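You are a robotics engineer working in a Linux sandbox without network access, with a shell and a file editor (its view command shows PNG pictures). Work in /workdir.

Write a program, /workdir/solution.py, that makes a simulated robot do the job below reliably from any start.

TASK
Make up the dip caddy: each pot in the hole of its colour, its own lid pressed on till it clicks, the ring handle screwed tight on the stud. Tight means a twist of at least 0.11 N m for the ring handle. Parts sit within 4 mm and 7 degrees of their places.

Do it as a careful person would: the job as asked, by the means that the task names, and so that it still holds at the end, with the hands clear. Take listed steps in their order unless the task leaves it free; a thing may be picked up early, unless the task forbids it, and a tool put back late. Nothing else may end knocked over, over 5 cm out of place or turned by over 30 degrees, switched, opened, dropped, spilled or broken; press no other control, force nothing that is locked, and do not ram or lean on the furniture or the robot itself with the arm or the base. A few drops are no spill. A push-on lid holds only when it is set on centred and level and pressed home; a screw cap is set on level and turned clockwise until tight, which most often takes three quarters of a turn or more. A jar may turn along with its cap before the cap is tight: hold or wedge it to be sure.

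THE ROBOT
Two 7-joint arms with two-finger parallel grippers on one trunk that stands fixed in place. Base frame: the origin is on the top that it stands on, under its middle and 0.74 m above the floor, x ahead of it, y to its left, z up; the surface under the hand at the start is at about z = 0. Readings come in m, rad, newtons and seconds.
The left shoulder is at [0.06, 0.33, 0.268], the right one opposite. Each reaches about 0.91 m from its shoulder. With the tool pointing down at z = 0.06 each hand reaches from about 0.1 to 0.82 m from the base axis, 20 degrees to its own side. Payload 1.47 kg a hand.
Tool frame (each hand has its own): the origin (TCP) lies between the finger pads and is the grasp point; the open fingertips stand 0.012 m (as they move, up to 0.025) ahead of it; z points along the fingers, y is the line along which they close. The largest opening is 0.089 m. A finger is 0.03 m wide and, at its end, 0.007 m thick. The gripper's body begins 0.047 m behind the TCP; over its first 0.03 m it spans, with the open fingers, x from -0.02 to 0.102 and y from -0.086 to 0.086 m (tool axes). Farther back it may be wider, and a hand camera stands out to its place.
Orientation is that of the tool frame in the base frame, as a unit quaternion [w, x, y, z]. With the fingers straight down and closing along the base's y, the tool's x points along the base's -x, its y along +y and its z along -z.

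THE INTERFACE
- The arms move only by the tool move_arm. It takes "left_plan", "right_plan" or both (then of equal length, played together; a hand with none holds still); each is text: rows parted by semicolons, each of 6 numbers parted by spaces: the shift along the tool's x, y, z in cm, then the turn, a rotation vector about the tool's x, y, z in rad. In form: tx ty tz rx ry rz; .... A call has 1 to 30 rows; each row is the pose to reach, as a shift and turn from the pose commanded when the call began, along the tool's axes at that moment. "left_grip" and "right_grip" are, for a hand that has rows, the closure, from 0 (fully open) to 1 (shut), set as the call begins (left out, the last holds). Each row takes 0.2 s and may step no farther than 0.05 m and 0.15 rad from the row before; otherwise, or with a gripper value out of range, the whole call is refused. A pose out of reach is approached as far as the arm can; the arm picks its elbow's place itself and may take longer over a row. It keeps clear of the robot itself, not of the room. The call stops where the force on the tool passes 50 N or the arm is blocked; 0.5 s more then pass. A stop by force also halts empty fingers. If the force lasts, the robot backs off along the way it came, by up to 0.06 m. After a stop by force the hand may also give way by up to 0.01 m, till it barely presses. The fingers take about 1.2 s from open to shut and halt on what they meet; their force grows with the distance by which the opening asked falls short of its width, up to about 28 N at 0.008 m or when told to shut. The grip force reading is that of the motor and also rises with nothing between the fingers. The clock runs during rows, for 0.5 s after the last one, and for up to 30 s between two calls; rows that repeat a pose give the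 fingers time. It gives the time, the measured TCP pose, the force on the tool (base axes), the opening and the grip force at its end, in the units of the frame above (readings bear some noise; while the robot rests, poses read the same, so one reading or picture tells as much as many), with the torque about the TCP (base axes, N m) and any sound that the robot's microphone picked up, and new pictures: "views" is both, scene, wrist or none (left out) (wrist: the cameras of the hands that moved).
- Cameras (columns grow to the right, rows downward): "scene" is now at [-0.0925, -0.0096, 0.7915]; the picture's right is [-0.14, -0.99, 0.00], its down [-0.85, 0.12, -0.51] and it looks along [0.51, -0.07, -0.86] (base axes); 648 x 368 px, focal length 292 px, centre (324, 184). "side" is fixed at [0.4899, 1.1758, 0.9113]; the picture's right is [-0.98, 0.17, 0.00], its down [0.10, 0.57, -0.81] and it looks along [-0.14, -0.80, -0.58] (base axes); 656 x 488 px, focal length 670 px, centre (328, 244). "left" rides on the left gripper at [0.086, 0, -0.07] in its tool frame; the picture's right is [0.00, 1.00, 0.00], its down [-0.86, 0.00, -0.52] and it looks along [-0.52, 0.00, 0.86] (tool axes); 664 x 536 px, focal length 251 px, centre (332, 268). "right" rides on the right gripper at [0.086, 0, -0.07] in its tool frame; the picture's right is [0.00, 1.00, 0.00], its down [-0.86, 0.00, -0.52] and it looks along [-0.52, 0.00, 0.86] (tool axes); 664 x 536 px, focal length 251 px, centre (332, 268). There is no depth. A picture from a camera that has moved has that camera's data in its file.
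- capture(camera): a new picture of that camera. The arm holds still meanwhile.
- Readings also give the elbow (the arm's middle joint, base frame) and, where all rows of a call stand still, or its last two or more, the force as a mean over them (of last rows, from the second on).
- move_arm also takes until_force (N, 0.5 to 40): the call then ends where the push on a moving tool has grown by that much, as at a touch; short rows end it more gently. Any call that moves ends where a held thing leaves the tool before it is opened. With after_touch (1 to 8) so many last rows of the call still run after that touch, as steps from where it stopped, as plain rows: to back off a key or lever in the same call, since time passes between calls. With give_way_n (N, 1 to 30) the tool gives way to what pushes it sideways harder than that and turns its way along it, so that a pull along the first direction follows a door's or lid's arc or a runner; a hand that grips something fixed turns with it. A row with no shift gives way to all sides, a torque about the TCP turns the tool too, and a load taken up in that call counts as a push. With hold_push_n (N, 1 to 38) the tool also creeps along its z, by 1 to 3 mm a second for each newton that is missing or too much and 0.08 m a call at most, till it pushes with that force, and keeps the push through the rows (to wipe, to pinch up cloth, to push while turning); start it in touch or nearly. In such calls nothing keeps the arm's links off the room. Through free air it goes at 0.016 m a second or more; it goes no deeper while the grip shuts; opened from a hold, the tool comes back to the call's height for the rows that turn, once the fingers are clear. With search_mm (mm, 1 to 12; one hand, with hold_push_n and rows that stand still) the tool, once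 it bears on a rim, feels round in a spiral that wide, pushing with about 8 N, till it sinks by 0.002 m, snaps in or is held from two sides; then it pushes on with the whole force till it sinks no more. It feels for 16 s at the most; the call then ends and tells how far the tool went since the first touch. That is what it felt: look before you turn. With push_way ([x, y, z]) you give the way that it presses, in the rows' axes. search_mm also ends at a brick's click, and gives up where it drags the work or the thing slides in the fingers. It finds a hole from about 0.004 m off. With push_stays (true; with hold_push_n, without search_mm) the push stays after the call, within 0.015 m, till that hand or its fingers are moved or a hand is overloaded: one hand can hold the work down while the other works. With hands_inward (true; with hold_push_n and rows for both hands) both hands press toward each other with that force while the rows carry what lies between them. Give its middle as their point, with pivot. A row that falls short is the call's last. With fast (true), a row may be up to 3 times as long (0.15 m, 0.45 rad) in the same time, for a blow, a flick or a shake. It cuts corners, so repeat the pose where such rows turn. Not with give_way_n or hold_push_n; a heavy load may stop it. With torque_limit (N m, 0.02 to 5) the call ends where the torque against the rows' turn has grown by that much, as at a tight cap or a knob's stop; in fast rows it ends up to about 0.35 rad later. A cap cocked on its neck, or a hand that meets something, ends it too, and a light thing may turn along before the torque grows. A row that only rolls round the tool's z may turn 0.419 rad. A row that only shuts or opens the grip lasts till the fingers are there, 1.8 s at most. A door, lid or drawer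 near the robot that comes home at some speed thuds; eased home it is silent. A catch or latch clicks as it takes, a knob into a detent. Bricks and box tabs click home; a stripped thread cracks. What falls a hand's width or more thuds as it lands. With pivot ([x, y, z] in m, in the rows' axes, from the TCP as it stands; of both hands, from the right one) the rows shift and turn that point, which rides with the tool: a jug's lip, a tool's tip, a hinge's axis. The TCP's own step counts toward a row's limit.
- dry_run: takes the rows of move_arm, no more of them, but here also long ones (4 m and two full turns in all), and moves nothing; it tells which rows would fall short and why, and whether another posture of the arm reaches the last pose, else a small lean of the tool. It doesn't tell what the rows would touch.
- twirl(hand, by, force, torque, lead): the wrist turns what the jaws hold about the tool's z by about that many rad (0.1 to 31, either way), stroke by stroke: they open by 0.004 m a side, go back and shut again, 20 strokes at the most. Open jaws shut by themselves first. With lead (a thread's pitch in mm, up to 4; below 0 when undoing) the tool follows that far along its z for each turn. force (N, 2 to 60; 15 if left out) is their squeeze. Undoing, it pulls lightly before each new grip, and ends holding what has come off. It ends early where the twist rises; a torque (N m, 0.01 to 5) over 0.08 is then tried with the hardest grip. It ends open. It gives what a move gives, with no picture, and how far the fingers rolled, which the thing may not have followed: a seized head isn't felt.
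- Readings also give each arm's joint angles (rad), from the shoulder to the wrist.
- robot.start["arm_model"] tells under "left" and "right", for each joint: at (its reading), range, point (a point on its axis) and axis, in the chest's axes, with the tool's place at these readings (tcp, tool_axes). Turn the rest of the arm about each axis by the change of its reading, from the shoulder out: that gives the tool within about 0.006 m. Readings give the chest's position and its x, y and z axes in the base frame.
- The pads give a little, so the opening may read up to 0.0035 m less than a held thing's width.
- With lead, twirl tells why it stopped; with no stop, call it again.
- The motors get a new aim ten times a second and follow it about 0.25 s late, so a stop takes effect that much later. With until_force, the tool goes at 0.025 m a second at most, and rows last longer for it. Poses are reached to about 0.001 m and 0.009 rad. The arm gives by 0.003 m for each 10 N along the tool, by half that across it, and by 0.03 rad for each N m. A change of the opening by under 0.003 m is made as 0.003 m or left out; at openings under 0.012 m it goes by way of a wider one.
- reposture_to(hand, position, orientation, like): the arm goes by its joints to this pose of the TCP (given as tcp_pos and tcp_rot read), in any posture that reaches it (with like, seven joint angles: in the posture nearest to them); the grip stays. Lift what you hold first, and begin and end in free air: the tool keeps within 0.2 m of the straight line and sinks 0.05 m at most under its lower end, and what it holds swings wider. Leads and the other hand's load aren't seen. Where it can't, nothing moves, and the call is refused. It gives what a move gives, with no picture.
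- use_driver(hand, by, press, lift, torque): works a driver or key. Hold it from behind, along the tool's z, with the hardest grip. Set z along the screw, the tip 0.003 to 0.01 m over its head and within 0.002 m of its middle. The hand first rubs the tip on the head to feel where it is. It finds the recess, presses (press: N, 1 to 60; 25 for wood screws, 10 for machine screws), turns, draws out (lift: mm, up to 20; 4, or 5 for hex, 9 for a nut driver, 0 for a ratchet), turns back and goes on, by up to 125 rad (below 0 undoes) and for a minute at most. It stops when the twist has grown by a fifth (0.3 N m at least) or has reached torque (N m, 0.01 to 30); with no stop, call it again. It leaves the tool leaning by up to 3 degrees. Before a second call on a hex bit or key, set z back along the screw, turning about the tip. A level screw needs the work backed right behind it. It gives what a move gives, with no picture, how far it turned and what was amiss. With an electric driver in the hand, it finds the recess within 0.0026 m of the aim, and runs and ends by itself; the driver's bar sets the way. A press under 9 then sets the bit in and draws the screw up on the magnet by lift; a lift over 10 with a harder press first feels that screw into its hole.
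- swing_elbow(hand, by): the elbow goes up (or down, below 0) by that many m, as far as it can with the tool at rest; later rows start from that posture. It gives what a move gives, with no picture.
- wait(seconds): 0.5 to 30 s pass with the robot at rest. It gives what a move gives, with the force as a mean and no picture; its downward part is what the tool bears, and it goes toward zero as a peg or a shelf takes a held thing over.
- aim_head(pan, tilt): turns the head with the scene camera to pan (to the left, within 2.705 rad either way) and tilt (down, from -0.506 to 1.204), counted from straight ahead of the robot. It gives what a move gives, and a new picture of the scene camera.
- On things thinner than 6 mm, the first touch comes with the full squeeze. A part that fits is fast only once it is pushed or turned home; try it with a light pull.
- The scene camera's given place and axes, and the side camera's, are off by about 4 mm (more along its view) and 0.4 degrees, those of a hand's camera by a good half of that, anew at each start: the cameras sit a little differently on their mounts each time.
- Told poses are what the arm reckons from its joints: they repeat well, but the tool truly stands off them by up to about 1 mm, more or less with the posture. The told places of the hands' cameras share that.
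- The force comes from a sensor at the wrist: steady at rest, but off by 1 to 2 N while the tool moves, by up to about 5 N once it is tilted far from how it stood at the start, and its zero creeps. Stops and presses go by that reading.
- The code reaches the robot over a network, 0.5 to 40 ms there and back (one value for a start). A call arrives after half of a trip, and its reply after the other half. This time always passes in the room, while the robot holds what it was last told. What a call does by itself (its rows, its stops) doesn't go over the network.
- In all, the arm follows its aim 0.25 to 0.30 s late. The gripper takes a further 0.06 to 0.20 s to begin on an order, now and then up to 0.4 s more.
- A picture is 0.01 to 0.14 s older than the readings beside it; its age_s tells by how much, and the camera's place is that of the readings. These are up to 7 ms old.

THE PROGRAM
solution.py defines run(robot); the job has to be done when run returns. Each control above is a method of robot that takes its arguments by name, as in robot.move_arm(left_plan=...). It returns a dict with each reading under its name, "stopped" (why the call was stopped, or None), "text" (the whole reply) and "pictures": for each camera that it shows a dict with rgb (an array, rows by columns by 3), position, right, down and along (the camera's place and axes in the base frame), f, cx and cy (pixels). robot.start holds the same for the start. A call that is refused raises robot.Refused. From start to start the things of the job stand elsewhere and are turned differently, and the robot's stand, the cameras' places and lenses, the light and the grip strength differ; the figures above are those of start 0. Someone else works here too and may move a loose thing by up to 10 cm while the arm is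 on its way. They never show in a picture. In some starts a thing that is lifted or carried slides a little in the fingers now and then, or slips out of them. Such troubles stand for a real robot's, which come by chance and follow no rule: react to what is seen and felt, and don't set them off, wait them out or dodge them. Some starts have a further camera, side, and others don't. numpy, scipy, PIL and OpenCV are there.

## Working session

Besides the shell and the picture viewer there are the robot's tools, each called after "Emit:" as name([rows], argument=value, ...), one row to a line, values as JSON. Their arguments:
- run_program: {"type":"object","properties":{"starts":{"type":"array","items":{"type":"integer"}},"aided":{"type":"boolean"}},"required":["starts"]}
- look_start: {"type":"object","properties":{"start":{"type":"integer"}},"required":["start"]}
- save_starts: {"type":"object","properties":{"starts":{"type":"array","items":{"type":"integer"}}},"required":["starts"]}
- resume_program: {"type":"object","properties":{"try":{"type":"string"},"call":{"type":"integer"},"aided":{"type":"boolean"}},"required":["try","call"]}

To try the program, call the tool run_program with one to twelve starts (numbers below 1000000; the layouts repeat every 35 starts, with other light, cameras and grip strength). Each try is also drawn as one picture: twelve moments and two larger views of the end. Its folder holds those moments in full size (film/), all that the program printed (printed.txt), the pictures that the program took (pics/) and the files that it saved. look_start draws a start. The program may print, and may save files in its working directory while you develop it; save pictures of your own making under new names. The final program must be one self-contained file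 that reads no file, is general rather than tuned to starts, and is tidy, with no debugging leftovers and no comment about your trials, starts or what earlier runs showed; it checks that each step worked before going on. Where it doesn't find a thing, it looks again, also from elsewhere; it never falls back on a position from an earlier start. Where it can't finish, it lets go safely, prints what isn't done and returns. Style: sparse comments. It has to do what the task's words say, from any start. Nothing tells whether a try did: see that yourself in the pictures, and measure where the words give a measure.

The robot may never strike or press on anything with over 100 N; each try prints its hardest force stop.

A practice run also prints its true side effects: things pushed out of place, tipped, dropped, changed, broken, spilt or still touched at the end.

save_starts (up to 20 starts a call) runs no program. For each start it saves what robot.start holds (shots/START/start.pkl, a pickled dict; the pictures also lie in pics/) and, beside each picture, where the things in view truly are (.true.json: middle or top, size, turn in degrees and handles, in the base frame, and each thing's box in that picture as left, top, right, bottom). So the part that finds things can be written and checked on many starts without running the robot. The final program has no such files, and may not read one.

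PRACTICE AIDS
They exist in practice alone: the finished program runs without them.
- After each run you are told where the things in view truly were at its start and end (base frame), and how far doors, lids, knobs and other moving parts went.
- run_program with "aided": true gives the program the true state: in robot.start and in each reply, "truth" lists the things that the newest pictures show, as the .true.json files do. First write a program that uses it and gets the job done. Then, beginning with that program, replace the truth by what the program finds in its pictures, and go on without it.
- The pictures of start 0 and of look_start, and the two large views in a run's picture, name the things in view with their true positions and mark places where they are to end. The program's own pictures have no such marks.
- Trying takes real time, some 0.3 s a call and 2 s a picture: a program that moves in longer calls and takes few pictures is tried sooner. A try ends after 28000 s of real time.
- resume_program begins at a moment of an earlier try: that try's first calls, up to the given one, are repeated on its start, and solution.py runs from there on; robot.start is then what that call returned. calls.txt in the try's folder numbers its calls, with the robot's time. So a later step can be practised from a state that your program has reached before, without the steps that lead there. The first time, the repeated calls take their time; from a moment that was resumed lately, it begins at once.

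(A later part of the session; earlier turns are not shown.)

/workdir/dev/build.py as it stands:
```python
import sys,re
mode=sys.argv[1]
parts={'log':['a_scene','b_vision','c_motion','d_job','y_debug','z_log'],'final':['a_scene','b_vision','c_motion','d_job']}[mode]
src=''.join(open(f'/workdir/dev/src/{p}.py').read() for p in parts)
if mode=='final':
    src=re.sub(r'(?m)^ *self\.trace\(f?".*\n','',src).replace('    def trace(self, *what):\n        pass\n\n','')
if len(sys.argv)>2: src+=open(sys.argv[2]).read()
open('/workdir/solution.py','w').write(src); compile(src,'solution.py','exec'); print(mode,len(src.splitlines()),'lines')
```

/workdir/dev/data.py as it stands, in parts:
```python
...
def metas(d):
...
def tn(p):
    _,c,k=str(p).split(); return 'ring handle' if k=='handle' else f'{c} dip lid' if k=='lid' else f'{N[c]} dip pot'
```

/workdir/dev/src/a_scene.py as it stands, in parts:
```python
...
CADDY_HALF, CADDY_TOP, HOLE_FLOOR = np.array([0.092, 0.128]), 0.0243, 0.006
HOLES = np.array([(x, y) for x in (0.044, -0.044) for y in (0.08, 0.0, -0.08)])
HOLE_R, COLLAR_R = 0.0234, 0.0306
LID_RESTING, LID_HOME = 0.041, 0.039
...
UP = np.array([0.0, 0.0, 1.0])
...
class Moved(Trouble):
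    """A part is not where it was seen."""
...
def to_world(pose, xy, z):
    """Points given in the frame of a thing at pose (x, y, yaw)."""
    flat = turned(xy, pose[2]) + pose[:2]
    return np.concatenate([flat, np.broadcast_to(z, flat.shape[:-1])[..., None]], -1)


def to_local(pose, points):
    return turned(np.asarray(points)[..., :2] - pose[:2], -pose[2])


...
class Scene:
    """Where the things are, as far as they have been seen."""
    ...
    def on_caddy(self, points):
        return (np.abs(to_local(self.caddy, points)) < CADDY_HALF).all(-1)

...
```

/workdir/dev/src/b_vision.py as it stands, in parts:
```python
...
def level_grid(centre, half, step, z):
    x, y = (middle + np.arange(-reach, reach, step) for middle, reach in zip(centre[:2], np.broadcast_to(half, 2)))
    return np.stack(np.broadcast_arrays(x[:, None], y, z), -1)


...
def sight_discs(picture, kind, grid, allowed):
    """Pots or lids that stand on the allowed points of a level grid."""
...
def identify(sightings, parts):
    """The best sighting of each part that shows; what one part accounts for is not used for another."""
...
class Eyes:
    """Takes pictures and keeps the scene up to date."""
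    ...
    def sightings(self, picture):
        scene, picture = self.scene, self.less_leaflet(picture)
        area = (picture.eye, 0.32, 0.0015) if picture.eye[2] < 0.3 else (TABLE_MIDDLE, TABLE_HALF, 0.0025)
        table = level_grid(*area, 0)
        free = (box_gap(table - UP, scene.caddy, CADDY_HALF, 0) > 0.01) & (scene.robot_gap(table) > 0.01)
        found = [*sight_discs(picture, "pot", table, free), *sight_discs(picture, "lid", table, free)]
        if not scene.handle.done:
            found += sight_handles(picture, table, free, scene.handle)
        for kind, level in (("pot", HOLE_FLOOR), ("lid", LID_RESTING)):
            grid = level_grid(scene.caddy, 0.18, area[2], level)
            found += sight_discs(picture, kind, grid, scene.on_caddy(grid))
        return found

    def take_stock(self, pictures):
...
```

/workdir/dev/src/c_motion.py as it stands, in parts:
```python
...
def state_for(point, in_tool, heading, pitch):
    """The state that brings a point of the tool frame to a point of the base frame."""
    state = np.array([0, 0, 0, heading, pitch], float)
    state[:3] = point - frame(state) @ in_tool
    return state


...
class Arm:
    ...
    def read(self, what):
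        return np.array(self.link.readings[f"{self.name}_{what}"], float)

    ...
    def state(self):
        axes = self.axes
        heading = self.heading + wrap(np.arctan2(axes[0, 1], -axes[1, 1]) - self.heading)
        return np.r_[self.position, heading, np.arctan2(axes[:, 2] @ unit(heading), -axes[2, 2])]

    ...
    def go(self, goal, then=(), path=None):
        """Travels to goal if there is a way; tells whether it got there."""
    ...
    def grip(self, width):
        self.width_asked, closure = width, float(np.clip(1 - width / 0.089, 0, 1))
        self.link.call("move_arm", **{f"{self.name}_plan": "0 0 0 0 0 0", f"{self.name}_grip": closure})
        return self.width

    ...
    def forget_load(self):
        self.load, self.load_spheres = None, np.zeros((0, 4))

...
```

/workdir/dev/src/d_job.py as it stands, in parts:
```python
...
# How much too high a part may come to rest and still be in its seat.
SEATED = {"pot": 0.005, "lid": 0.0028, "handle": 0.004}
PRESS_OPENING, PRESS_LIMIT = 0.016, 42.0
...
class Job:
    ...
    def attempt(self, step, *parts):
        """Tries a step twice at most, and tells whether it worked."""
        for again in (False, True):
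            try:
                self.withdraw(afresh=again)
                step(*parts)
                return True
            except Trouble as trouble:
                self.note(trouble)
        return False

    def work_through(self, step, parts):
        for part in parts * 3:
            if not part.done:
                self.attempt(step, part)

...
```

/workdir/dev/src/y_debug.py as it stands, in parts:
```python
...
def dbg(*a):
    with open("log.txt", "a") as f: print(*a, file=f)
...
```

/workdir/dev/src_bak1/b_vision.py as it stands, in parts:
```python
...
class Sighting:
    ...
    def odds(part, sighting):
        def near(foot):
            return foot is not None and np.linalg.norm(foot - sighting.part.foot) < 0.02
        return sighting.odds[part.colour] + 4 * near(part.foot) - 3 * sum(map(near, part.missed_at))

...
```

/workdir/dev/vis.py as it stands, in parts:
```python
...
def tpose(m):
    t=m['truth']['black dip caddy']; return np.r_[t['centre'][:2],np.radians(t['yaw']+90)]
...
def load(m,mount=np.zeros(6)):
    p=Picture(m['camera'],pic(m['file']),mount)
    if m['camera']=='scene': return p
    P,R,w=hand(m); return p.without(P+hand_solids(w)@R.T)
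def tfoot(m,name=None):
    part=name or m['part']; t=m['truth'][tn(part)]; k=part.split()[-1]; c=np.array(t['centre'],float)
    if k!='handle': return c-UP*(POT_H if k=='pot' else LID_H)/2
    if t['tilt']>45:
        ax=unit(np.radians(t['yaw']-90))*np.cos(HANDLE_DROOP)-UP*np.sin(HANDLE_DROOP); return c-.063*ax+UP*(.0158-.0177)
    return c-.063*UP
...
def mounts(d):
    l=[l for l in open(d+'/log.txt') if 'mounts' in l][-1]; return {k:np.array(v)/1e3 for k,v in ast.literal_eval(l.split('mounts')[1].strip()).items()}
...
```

```bash
cd /workdir && python3 - <<'E'
p='dev/src/b_vision.py'; s=open(p).read()
old='''        for kind, level in (("pot", HOLE_FLOOR), ("lid", LID_RESTING)):
            grid = level_grid(scene.caddy, 0.18, area[2], level)
            found += sight_discs(picture, kind, grid, scene.on_caddy(grid))
        return found
'''
new='''        grid = level_grid(scene.caddy, 0.18, area[2], 0)
        caddy = scene.on_caddy(grid)
        holes = np.linalg.norm(to_local(scene.caddy, grid)[:, :, None] - HOLES, axis=-1).min(-1) < HOLE_R
        found += sight_discs(picture, "pot", grid + HOLE_FLOOR * UP, holes)
        if not all(pot.done for pot in scene.pots.values()):
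            found += sight_discs(picture, "pot", grid + CADDY_TOP * UP, caddy & ~holes)
        return [*found, *sight_discs(picture, "lid", grid + LID_RESTING * UP, caddy)]
'''
assert old in s
open(p,'w').write(s.replace(old,new))
p='dev/src/d_job.py'; s=open(p).read()
s=s.replace('"handle": 0.004}','"handle": 0.003}')
open(p,'w').write(s)
E
cat > /tmp/g3.py <<'E'
exec(open('/workdir/dev/vis.py').read())
import glob
def scene_of(m):
    sc=Scene(); pose=tpose(m); sc.caddy=pose
    for p in sc.parts:
        if tn(p) in m['truth']:
            p.foot=tfoot(m,str(p))
            if p.kind=='handle':
                t=m['truth']['ring handle']; p.lying=t['tilt']>45; p.yaw=np.radians(t['yaw']-90)
            p.done=bool(sc.on_caddy(p.foot)) and str(p)!=m['part']
    return sc
n=bad=0; tops=[]
for d in sorted(glob.glob('runs/036_*'))+sorted(glob.glob('runs/034_*')):
    mt=mounts(d)
    for m in metas(d):
        if m['tag']!='aim' or m['camera']=='scene' or m['held'] or 'pot' not in m['part']: continue
        p=load(m,mt[m['camera']]); sc=scene_of(m); E=Eyes(None,sc); part=next(q for q in sc.parts if str(q)==m['part']); f=part.foot.copy()
        S=E.sightings(p); tops+=[max(s.odds.values()) for s in S if s.part.kind=='pot' and s.part.foot[2]>.02]
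        found=identify(S,sc.parts); n+=1
        if part not in found or np.linalg.norm(found[part].part.foot-f)>.003: bad+=1; print(d,m['readings']['clock'],part,part in found and found[part].part.foot-f)
        for q,s in found.items():
            if q.kind=='pot' and s.part.foot[2]>.02: print('top',d,m['readings']['clock'],q,round(s.odds[q.colour],1))
print(n,bad,np.sort(tops)[-10:].round(1))
E
time python3 /tmp/g3.py 2>&1 | tail -20
```

```text
144 0 [2.2 2.2 2.5 2.6 2.8 3.3 3.4 3.4 3.6 3.7]
real	2m15.047s
user	2m3.075s
sys	0m1.293s
```

```bash
cd /workdir && cat > /tmp/drop.py <<'E'


_settle = Job.settle
DROPPED = set()
def _settle2(self, arm, target, through=None):
    part = arm.load
    if part.colour in ("green", "yellow") and part not in DROPPED:
        DROPPED.add(part)
        rng = np.random.default_rng(int(abs(self.scene.caddy[0]) * 1e4) + len(DROPPED))
        for _ in range(50):
            spot = to_world(self.scene.caddy, rng.uniform(-1, 1, 2) * (CADDY_HALF - 0.012), 0.056)
            if any(p.foot is not None and np.linalg.norm((p.foot - spot)[:2]) < 0.051 for p in self.scene.pots.values()): continue
            if arm.go(state_for(spot, arm.load_foot, arm.state[3], arm.load_pitch)):
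                arm.forget_load(); arm.grip(0.07)
                dbg("TROUBLE dropped at", (to_local(self.scene.caddy, spot) * 1e3).round(0))
                raise Moved("test drop")
    return _settle(self, arm, target, through)
Job.settle = _settle2

def run(robot):
    job = Job(robot)
    job.attempt(job.get_bearings)
    job.work_through(job.seat_pot, list(job.scene.pots.values()))
    for arm in job.arms:
        job.attempt(arm.park)
    print([p.done for p in job.scene.pots.values()])
E
python3 dev/build.py log /tmp/drop.py
```

```text
log 1816 lines
```

Emit:
run_program(starts=[137,139,140,144], aided=true)

```text
start 137: the program ran to its end; ended at 697 s after 481 calls; force stops 0; side effects: none; picture: runs/037_start137/film.png
truly, at the start (base frame, m): black dip caddy middle [0.312, -0.224, 0.019], turned -89.0 degrees; garlic dip pot middle [0.097, -0.052, 0.02], turned -114.0 degrees; hot dip pot middle [0.261, 0.147, 0.02], turned -159.0 degrees; herb dip pot middle [0.354, 0.004, 0.02], turned 168.0 degrees; almond dip pot middle [0.423, 0.185, 0.02], turned 60.0 degrees; gravy dip pot middle [0.386, 0.078, 0.02], turned 9.0 degrees; mustard dip pot middle [0.113, -0.192, 0.02], turned -56.0 degrees; white dip lid middle [0.278, -0.423, 0.005], turned -41.0 degrees; red dip lid middle [0.31, -0.786, 0.005], turned -133.0 degrees; green dip lid middle [0.447, -0.463, 0.005], turned -100.0 degrees; orange dip lid middle [0.498, -0.643, 0.005], turned 75.0 degrees; brown dip lid middle [0.314, -0.553, 0.005], turned 21.0 degrees; yellow dip lid middle [0.091, -0.628, 0.005], turned 104.0 degrees; ring handle middle [0.298, -0.637, 0.01], turned 157.0 degrees; leaflet middle [0.582, -0.184, 0.133], turned -91.0 degrees
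truly, at the end (base frame, m): black dip caddy middle [0.312, -0.224, 0.019], turned -89.0 degrees; garlic dip pot middle [0.356, -0.144, 0.026], turned -95.0 degrees; hot dip pot middle [0.358, -0.224, 0.026], turned 162.0 degrees; herb dip pot middle [0.369, -0.406, 0.022], turned 79.0 degrees; almond dip pot middle [0.267, -0.145, 0.026], turned 20.0 degrees; gravy dip pot middle [0.267, -0.225, 0.026], turned -10.0 degrees; mustard dip pot middle [0.27, -0.305, 0.026], turned -74.0 degrees; red dip lid middle [0.31, -0.786, 0.005], turned -133.0 degrees; green dip lid middle [0.447, -0.463, 0.005], turned -100.0 degrees; orange dip lid middle [0.498, -0.643, 0.005], turned 75.0 degrees; brown dip lid middle [0.314, -0.553, 0.005], turned 21.0 degrees; yellow dip lid middle [0.091, -0.628, 0.005], turned 104.0 degrees; ring handle middle [0.298, -0.637, 0.01], turned 157.0 degrees
[np.True_, np.True_, False, np.True_, np.True_, np.True_]

start 139: the program ran to its end; ended at 553 s after 368 calls; force stops 0; side effects: none; picture: runs/037_start139/film.png
truly, at the start (base frame, m): black dip caddy middle [0.271, 0.043, 0.019], turned 38.0 degrees; garlic dip pot middle [0.267, 0.36, 0.02], turned -118.0 degrees; hot dip pot middle [0.516, 0.391, 0.02], turned 141.0 degrees; herb dip pot middle [0.356, 0.347, 0.02], turned 14.0 degrees; almond dip pot middle [0.42, 0.479, 0.02], turned 93.0 degrees; gravy dip pot middle [0.198, 0.27, 0.02], turned 37.0 degrees; mustard dip pot middle [0.432, 0.24, 0.02], turned -8.0 degrees; white dip lid middle [0.367, -0.154, 0.005], turned -87.0 degrees; red dip lid middle [0.292, -0.358, 0.005], turned -152.0 degrees; green dip lid middle [0.165, -0.176, 0.005], turned -110.0 degrees; orange dip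 lid middle [0.404, -0.26, 0.005], turned -35.0 degrees; brown dip lid middle [0.268, -0.21, 0.005], turned 40.0 degrees; yellow dip lid middle [0.064, -0.228, 0.005], turned 61.0 degrees; ring handle middle [0.406, -0.395, 0.01], turned 140.0 degrees; leaflet middle [0.588, 0.058, 0.133], turned -86.0 degrees
truly, at the end (base frame, m): black dip caddy middle [0.271, 0.043, 0.019], turned 38.0 degrees; garlic dip pot middle [0.181, 0.03, 0.026], turned 162.0 degrees; hot dip pot middle [0.244, 0.08, 0.026], turned 81.0 degrees; herb dip pot middle [0.307, 0.127, 0.026], turned 37.0 degrees; almond dip pot middle [0.235, -0.04, 0.026], turned -7.0 degrees; gravy dip pot middle [0.299, 0.008, 0.026], turned 17.0 degrees; mustard dip pot middle [0.36, 0.054, 0.034], turned 0.0 degrees; white dip lid middle [0.367, -0.154, 0.005], turned -87.0 degrees; red dip lid middle [0.292, -0.358, 0.005], turned -152.0 degrees; green dip lid middle [0.165, -0.176, 0.005], turned -110.0 degrees; orange dip lid middle [0.404, -0.26, 0.005], turned -35.0 degrees; brown dip lid middle [0.268, -0.21, 0.005], turned 40.0 degrees; yellow dip lid middle [0.064, -0.228, 0.005], turned 61.0 degrees; ring handle middle [0.406, -0.395, 0.01], turned 140.0 degrees
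[np.True_, np.True_, np.True_, np.True_, np.True_, False]

start 140: the program ran to its end; ended at 430 s after 270 calls; force stops 0; side effects: none; picture: runs/037_start140/film.png
truly, at the start (base frame, m): black dip caddy middle [0.29, -0.05, 0.019], turned -90.0 degrees; garlic dip pot middle [0.493, 0.364, 0.02], turned -133.0 degrees; hot dip pot middle [0.246, 0.131, 0.02], turned -5.0 degrees; herb dip pot middle [0.416, 0.229, 0.02], turned 37.0 degrees; almond dip pot middle [0.419, 0.155, 0.02], turned -90.0 degrees; gravy dip pot middle [0.322, 0.138, 0.02], turned -97.0 degrees; mustard dip pot middle [0.436, -0.002, 0.02], turned -149.0 degrees; white dip lid middle [0.417, -0.314, 0.005], turned 17.0 degrees; red dip lid middle [0.564, -0.33, 0.005], turned 120.0 degrees; green dip lid middle [0.241, -0.273, 0.005], turned 9.0 degrees; orange dip lid middle [0.21, -0.441, 0.005], turned 49.0 degrees; brown dip lid middle [0.452, -0.45, 0.005], turned 14.0 degrees; yellow dip lid middle [0.434, -0.137, 0.005], turned -4.0 degrees; ring handle middle [0.323, -0.28, 0.01], turned 3.0 degrees; leaflet middle [0.591, -0.021, 0.133], turned -93.0 degrees
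truly, at the end (base frame, m): black dip caddy middle [0.29, -0.05, 0.019], turned -90.0 degrees; garlic dip pot middle [0.334, 0.03, 0.026], turned -174.0 degrees; hot dip pot middle [0.336, -0.05, 0.026], turned -5.0 degrees; herb dip pot middle [0.334, -0.129, 0.026], turned 35.0 degrees; almond dip pot middle [0.247, 0.03, 0.026], turned -110.0 degrees; gravy dip pot middle [0.244, -0.05, 0.026], turned -117.0 degrees; mustard dip pot middle [0.246, -0.13, 0.026], turned -130.0 degrees; white dip lid middle [0.417, -0.314, 0.005], turned 17.0 degrees; red dip lid middle [0.564, -0.33, 0.005], turned 120.0 degrees; green dip lid middle [0.241, -0.273, 0.005], turned 9.0 degrees; orange dip lid middle [0.21, -0.441, 0.005], turned 49.0 degrees; brown dip lid middle [0.452, -0.45, 0.005], turned 14.0 degrees; yellow dip lid middle [0.434, -0.137, 0.005], turned -4.0 degrees; ring handle middle [0.323, -0.28, 0.01], turned 3.0 degrees
[np.True_, np.True_, np.True_, np.True_, np.True_, np.True_]

start 144: the program ran to its end; ended at 421 s after 268 calls; force stops 0; side effects: none; picture: runs/037_start144/film.png
truly, at the start (base frame, m): black dip caddy middle [0.28, -0.051, 0.019], turned -176.0 degrees; garlic dip pot middle [0.283, 0.199, 0.02], turned -161.0 degrees; hot dip pot middle [0.401, 0.206, 0.02], turned 146.0 degrees; herb dip pot middle [0.413, 0.286, 0.02], turned -163.0 degrees; almond dip pot middle [0.312, 0.3, 0.02], turned -45.0 degrees; gravy dip pot middle [0.034, 0.191, 0.02], turned -17.0 degrees; mustard dip pot middle [0.496, 0.253, 0.02], turned 40.0 degrees; white dip lid middle [0.563, -0.307, 0.005], turned -173.0 degrees; red dip lid middle [0.432, -0.509, 0.005], turned -46.0 degrees; green dip lid middle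 [0.182, -0.229, 0.005], turned 56.0 degrees; orange dip lid middle [0.268, -0.438, 0.005], turned 36.0 degrees; brown dip lid middle [0.267, -0.245, 0.005], turned -4.0 degrees; yellow dip lid middle [0.033, -0.219, 0.005], turned 24.0 degrees; ring handle middle [0.348, -0.352, 0.01], turned 92.0 degrees; leaflet middle [0.597, -0.03, 0.133], turned -93.0 degrees
truly, at the end (base frame, m): black dip caddy middle [0.28, -0.051, 0.019], turned -176.0 degrees; garlic dip pot middle [0.364, -0.089, 0.026], turned 178.0 degrees; hot dip pot middle [0.284, -0.095, 0.026], turned 126.0 degrees; herb dip pot middle [0.204, -0.1, 0.026], turned -164.0 degrees; almond dip pot middle [0.357, -0.001, 0.026], turned -86.0 degrees; gravy dip pot middle [0.277, -0.006, 0.026], turned 23.0 degrees; mustard dip pot middle [0.197, -0.012, 0.026], turned 38.0 degrees; white dip lid middle [0.563, -0.307, 0.005], turned -173.0 degrees; red dip lid middle [0.432, -0.509, 0.005], turned -46.0 degrees; green dip lid middle [0.182, -0.229, 0.005], turned 56.0 degrees; orange dip lid middle [0.268, -0.438, 0.005], turned 36.0 degrees; brown dip lid middle [0.267, -0.245, 0.005], turned -4.0 degrees; yellow dip lid middle [0.033, -0.219, 0.005], turned 24.0 degrees; ring handle middle [0.348, -0.352, 0.01], turned 92.0 degrees
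[np.True_, np.True_, np.True_, np.True_, np.True_, np.True_]
```

```bash
cd /workdir && for d in runs/037_*; do echo == $d; grep -A1 "TROUBLE\|STOCK" $d/log.txt | grep -v "^--\|white pot \[" | cut -c1-150 | head -30;  grep "^      the \(green\|yellow\) pot" $d/log.txt | tail -n +3 | head -8; done
```

```text
== runs/037_start137
STOCK 79 pics 15 caddy [ 0.313  -0.2241  0.0116] leaflet [ 0.586 -0.184 -0.013] missing []
TROUBLE dropped at [ 44. -93.]
TROUBLE 171 s: test drop
STOCK 212 pics 9 caddy [ 0.3126 -0.2241  0.0116] leaflet [ 0.586 -0.184 -0.013] missing []
TROUBLE 235 s: the fingers did not shut on the green pot
   find the green pot False   
TROUBLE 241 s: the green pot is not below the hand
STOCK 279 pics 9 caddy [ 0.3126 -0.2241  0.0116] leaflet [ 0.586 -0.184 -0.013] missing []
TROUBLE 312 s: the green pot is not below the hand
STOCK 349 pics 9 caddy [ 0.3126 -0.2241  0.0116] leaflet [ 0.586 -0.184 -0.013] missing ['the green pot']
TROUBLE 349 s: the green pot is nowhere to be seen
   find the orange pot True [0.424  0.1854 0.    ] moved [1.3 1.  0. ] err [1.  0.4 0. ] tilt 0
TROUBLE dropped at [ 10. -36.]
TROUBLE 437 s: test drop
STOCK 478 pics 9 caddy [ 0.3128 -0.2243  0.0108] leaflet [ 0.586 -0.184 -0.013] missing ['the green pot']
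STOCK 569 pics 9 caddy [ 0.3126 -0.2241  0.0112] leaflet [ 0.586 -0.184 -0.013] missing ['the green pot']
TROUBLE 569 s: the green pot is nowhere to be seen
STOCK 609 pics 9 caddy [ 0.3126 -0.2241  0.0112] leaflet [ 0.586 -0.184 -0.013] missing ['the green pot']
TROUBLE 609 s: the green pot is nowhere to be seen
STOCK 652 pics 9 caddy [ 0.3126 -0.2241  0.0112] leaflet [ 0.586 -0.184 -0.013] missing ['the green pot']
TROUBLE 652 s: the green pot is nowhere to be seen
STOCK 697 pics 9 caddy [ 0.3126 -0.2241  0.0112] leaflet [ 0.586 -0.184 -0.013] missing ['the green pot']
TROUBLE 697 s: the green pot is nowhere to be seen
      the green pot [ 0.3543 -0.2934  0.006 ] err [-0.7 11.6 -8. ] tilt 46
      the yellow pot [ 0.112  -0.1927 -0.    ] err [-1.  -0.7 -0. ] tilt 0
      the green pot [ 0.3528 -0.2905  0.006 ] err [-1.2 12.5 -8. ] tilt 42
      the yellow pot [ 0.1118 -0.1927  0.    ] err [-1.2 -0.7  0. ] tilt 0
      the green pot None 
      the yellow pot [ 0.1124 -0.1931  0.    ] err [-0.6 -1.1  0. ] tilt 0
      the green pot None 
      the yellow pot [ 0.3221 -0.2612  0.0243] err [-0.9 -0.2 -0.7] tilt 0
== runs/037_start139
STOCK 81 pics 15 caddy [ 0.2712  0.0435 -0.9155] leaflet [0.59  0.059 0.072] missing []
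TROUBLE dropped at [69.  9.]
TROUBLE 162 s: test drop
STOCK 210 pics 9 caddy [ 0.2713  0.0434 -0.9148] leaflet [0.59  0.059 0.072] missing []
TROUBLE dropped at [59. 76.]
TROUBLE 340 s: test drop
STOCK 385 pics 9 caddy [ 0.2712  0.0438 -0.9151] leaflet [0.59  0.059 0.072] missing ['the yellow pot']
TROUBLE 385 s: the yellow pot is nowhere to be seen
STOCK 425 pics 9 caddy [ 0.2712  0.0438 -0.9151] leaflet [0.59  0.059 0.072] missing ['the yellow pot']
TROUBLE 425 s: the yellow pot is nowhere to be seen
STOCK 469 pics 9 caddy [ 0.2712  0.0438 -0.9151] leaflet [0.59  0.059 0.072] missing ['the yellow pot']
TROUBLE 469 s: the yellow pot is nowhere to be seen
STOCK 512 pics 9 caddy [ 0.2712  0.0438 -0.9151] leaflet [0.59  0.059 0.072] missing ['the yellow pot']
TROUBLE 512 s: the yellow pot is nowhere to be seen
STOCK 553 pics 9 caddy [ 0.2712  0.0438 -0.9151] leaflet [0.59  0.059 0.072] missing ['the yellow pot']
TROUBLE 553 s: the yellow pot is nowhere to be seen
      the green pot [ 0.322  -0.0026  0.0243] err [-1.   1.4 -0.7] tilt 0
      the yellow pot [ 0.4316  0.2388 -0.    ] err [-0.4 -1.2 -0. ] tilt 0
      the green pot [0.3074 0.1279 0.006 ] err [0.4 0.9 0. ] tilt 0
      the yellow pot None 
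      the green pot [0.3074 0.1279 0.006 ] err [0.4 0.9 0. ] tilt 0
      the yellow pot None 
      the green pot [0.3074 0.1279 0.006 ] err [0.4 0.9 0. ] tilt 0
      the yellow pot None 
== runs/037_start140
STOCK 80 pics 15 caddy [ 0.2896 -0.0497 -0.0012] leaflet [ 0.593 -0.021 -0.051] missing []
TROUBLE dropped at [-14. -72.]
TROUBLE 159 s: test drop
STOCK 207 pics 9 caddy [ 0.2896 -0.0496 -0.0009] leaflet [ 0.593 -0.021 -0.051] missing []
TROUBLE dropped at [-54. -65.]
TROUBLE 321 s: test drop
STOCK 366 pics 9 caddy [ 0.2899 -0.0496 -0.0008] leaflet [ 0.593 -0.021 -0.051] missing []
      the green pot [ 0.2742 -0.1224  0.0243] err [-0.8 -0.4 -0.7] tilt 0
      the yellow pot [ 0.435  -0.0019  0.    ] err [-1.   0.1  0. ] tilt 0
      the green pot [ 0.3342 -0.1291  0.006 ] err [ 0.2 -0.1  0. ] tilt 0
      the yellow pot [ 0.2311 -0.1159  0.0243] err [-0.9 -0.9 -0.7] tilt 0
== runs/037_start144
STOCK 82 pics 15 caddy [ 0.28   -0.0508  1.6411] leaflet [ 0.601 -0.029 -0.095] missing []
TROUBLE dropped at [70. 70.]
TROUBLE 159 s: test drop
STOCK 202 pics 9 caddy [ 0.2797 -0.0507  1.6406] leaflet [ 0.601 -0.029 -0.095] missing []
TROUBLE dropped at [70. 70.]
TROUBLE 319 s: test drop
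STOCK 363 pics 9 caddy [ 0.2796 -0.0506  1.64  ] leaflet [ 0.601 -0.029 -0.095] missing []
      the green pot [0.201  0.0135 0.0243] err [-2.  -0.5 -0.7] tilt 0
      the yellow pot [ 0.4942  0.2517 -0.    ] err [-1.8 -1.3 -0. ] tilt 0
      the green pot [ 0.2034 -0.1003  0.006 ] err [-0.6 -0.3 -0. ] tilt 0
      the yellow pot [0.2053 0.0186 0.0243] err [-1.7 -0.4 -0.7] tilt 0
```

```bash
cd /workdir && python3 - <<'E'
p='dev/src/d_job.py'; s=open(p).read()
old='''                return True
            except Trouble as trouble:
'''
assert old in s
s=s.replace(old,'''                return True
            except (Trouble, ValueError, cv2.error) as trouble:
''')
open(p,'w').write(s)
E
python3 dev/build.py final && awk 'length>120 {print FILENAME": "FNR": "length}' dev/src/[a-d]_*.py; grep -n "trace\|dbg\|truth\|open(\|print(" solution.py; python3 - <<'E'
import ast,re,collections
src=open('/workdir/solution.py').read(); t=ast.parse(src)
names=collections.Counter(re.findall(r'[A-Za-z_]\w*',src))
for n in ast.walk(t):
    if isinstance(n,(ast.FunctionDef,ast.ClassDef)) and names[n.name]<2: print('unused def',n.name)
    if isinstance(n,ast.Name) and isinstance(n.ctx,ast.Store) and names[n.id]<2: print('unused name',n.id,n.lineno)
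    if isinstance(n,ast.alias) and names[(n.asname or n.name)]<2: print('unused import',n.name)
    if isinstance(n,ast.FunctionDef):
        body=ast.unparse(n)
        for a in n.args.args:
            if len(re.findall(r'\b'+a.arg+r'\b',body))<2: print('unused arg',n.name,a.arg)
        st=collections.Counter(x.id for x in ast.walk(n) if isinstance(x,ast.Name) and isinstance(x.ctx,ast.Load))
        for x in ast.walk(n):
            if isinstance(x,ast.Name) and isinstance(x.ctx,ast.Store) and not st[x.id] and x.id!='_': print('unused local',n.name,x.id)
E
```

```text
final 1642 lines
dev/src/a_scene.py: 17: 122
dev/src/b_vision.py: 64: 123
dev/src/b_vision.py: 77: 123
dev/src/b_vision.py: 124: 127
dev/src/b_vision.py: 148: 121
dev/src/b_vision.py: 234: 126
dev/src/b_vision.py: 245: 122
dev/src/b_vision.py: 258: 129
dev/src/b_vision.py: 267: 121
dev/src/b_vision.py: 271: 121
dev/src/b_vision.py: 282: 130
dev/src/b_vision.py: 333: 125
dev/src/b_vision.py: 371: 127
dev/src/b_vision.py: 380: 123
dev/src/b_vision.py: 397: 130
dev/src/b_vision.py: 435: 130
dev/src/b_vision.py: 486: 121
dev/src/b_vision.py: 517: 121
dev/src/b_vision.py: 526: 123
dev/src/b_vision.py: 527: 130
dev/src/b_vision.py: 548: 121
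dev/src/c_motion.py: 51: 122
dev/src/c_motion.py: 157: 124
dev/src/c_motion.py: 267: 123
dev/src/c_motion.py: 329: 125
dev/src/d_job.py: 327: 128
414:    def trace(self, outline):
422:        uv, normal = self.trace(outline)
430:        uv, normal = self.trace(outline)
1043:    def travel(self, path, retrace=True):
1051:            if retrace:
1057:        self.travel(between(self.state, goal, 0.006, 0.03), retrace=False)
1601:        print(f"{self.link.readings['clock']:.0f} s: {trouble}")
1638:        print("Not done: " + ", ".join(left) if left else "The caddy is made up.")
unused import least_squares
unused def __str__
unused arg let_go self
```

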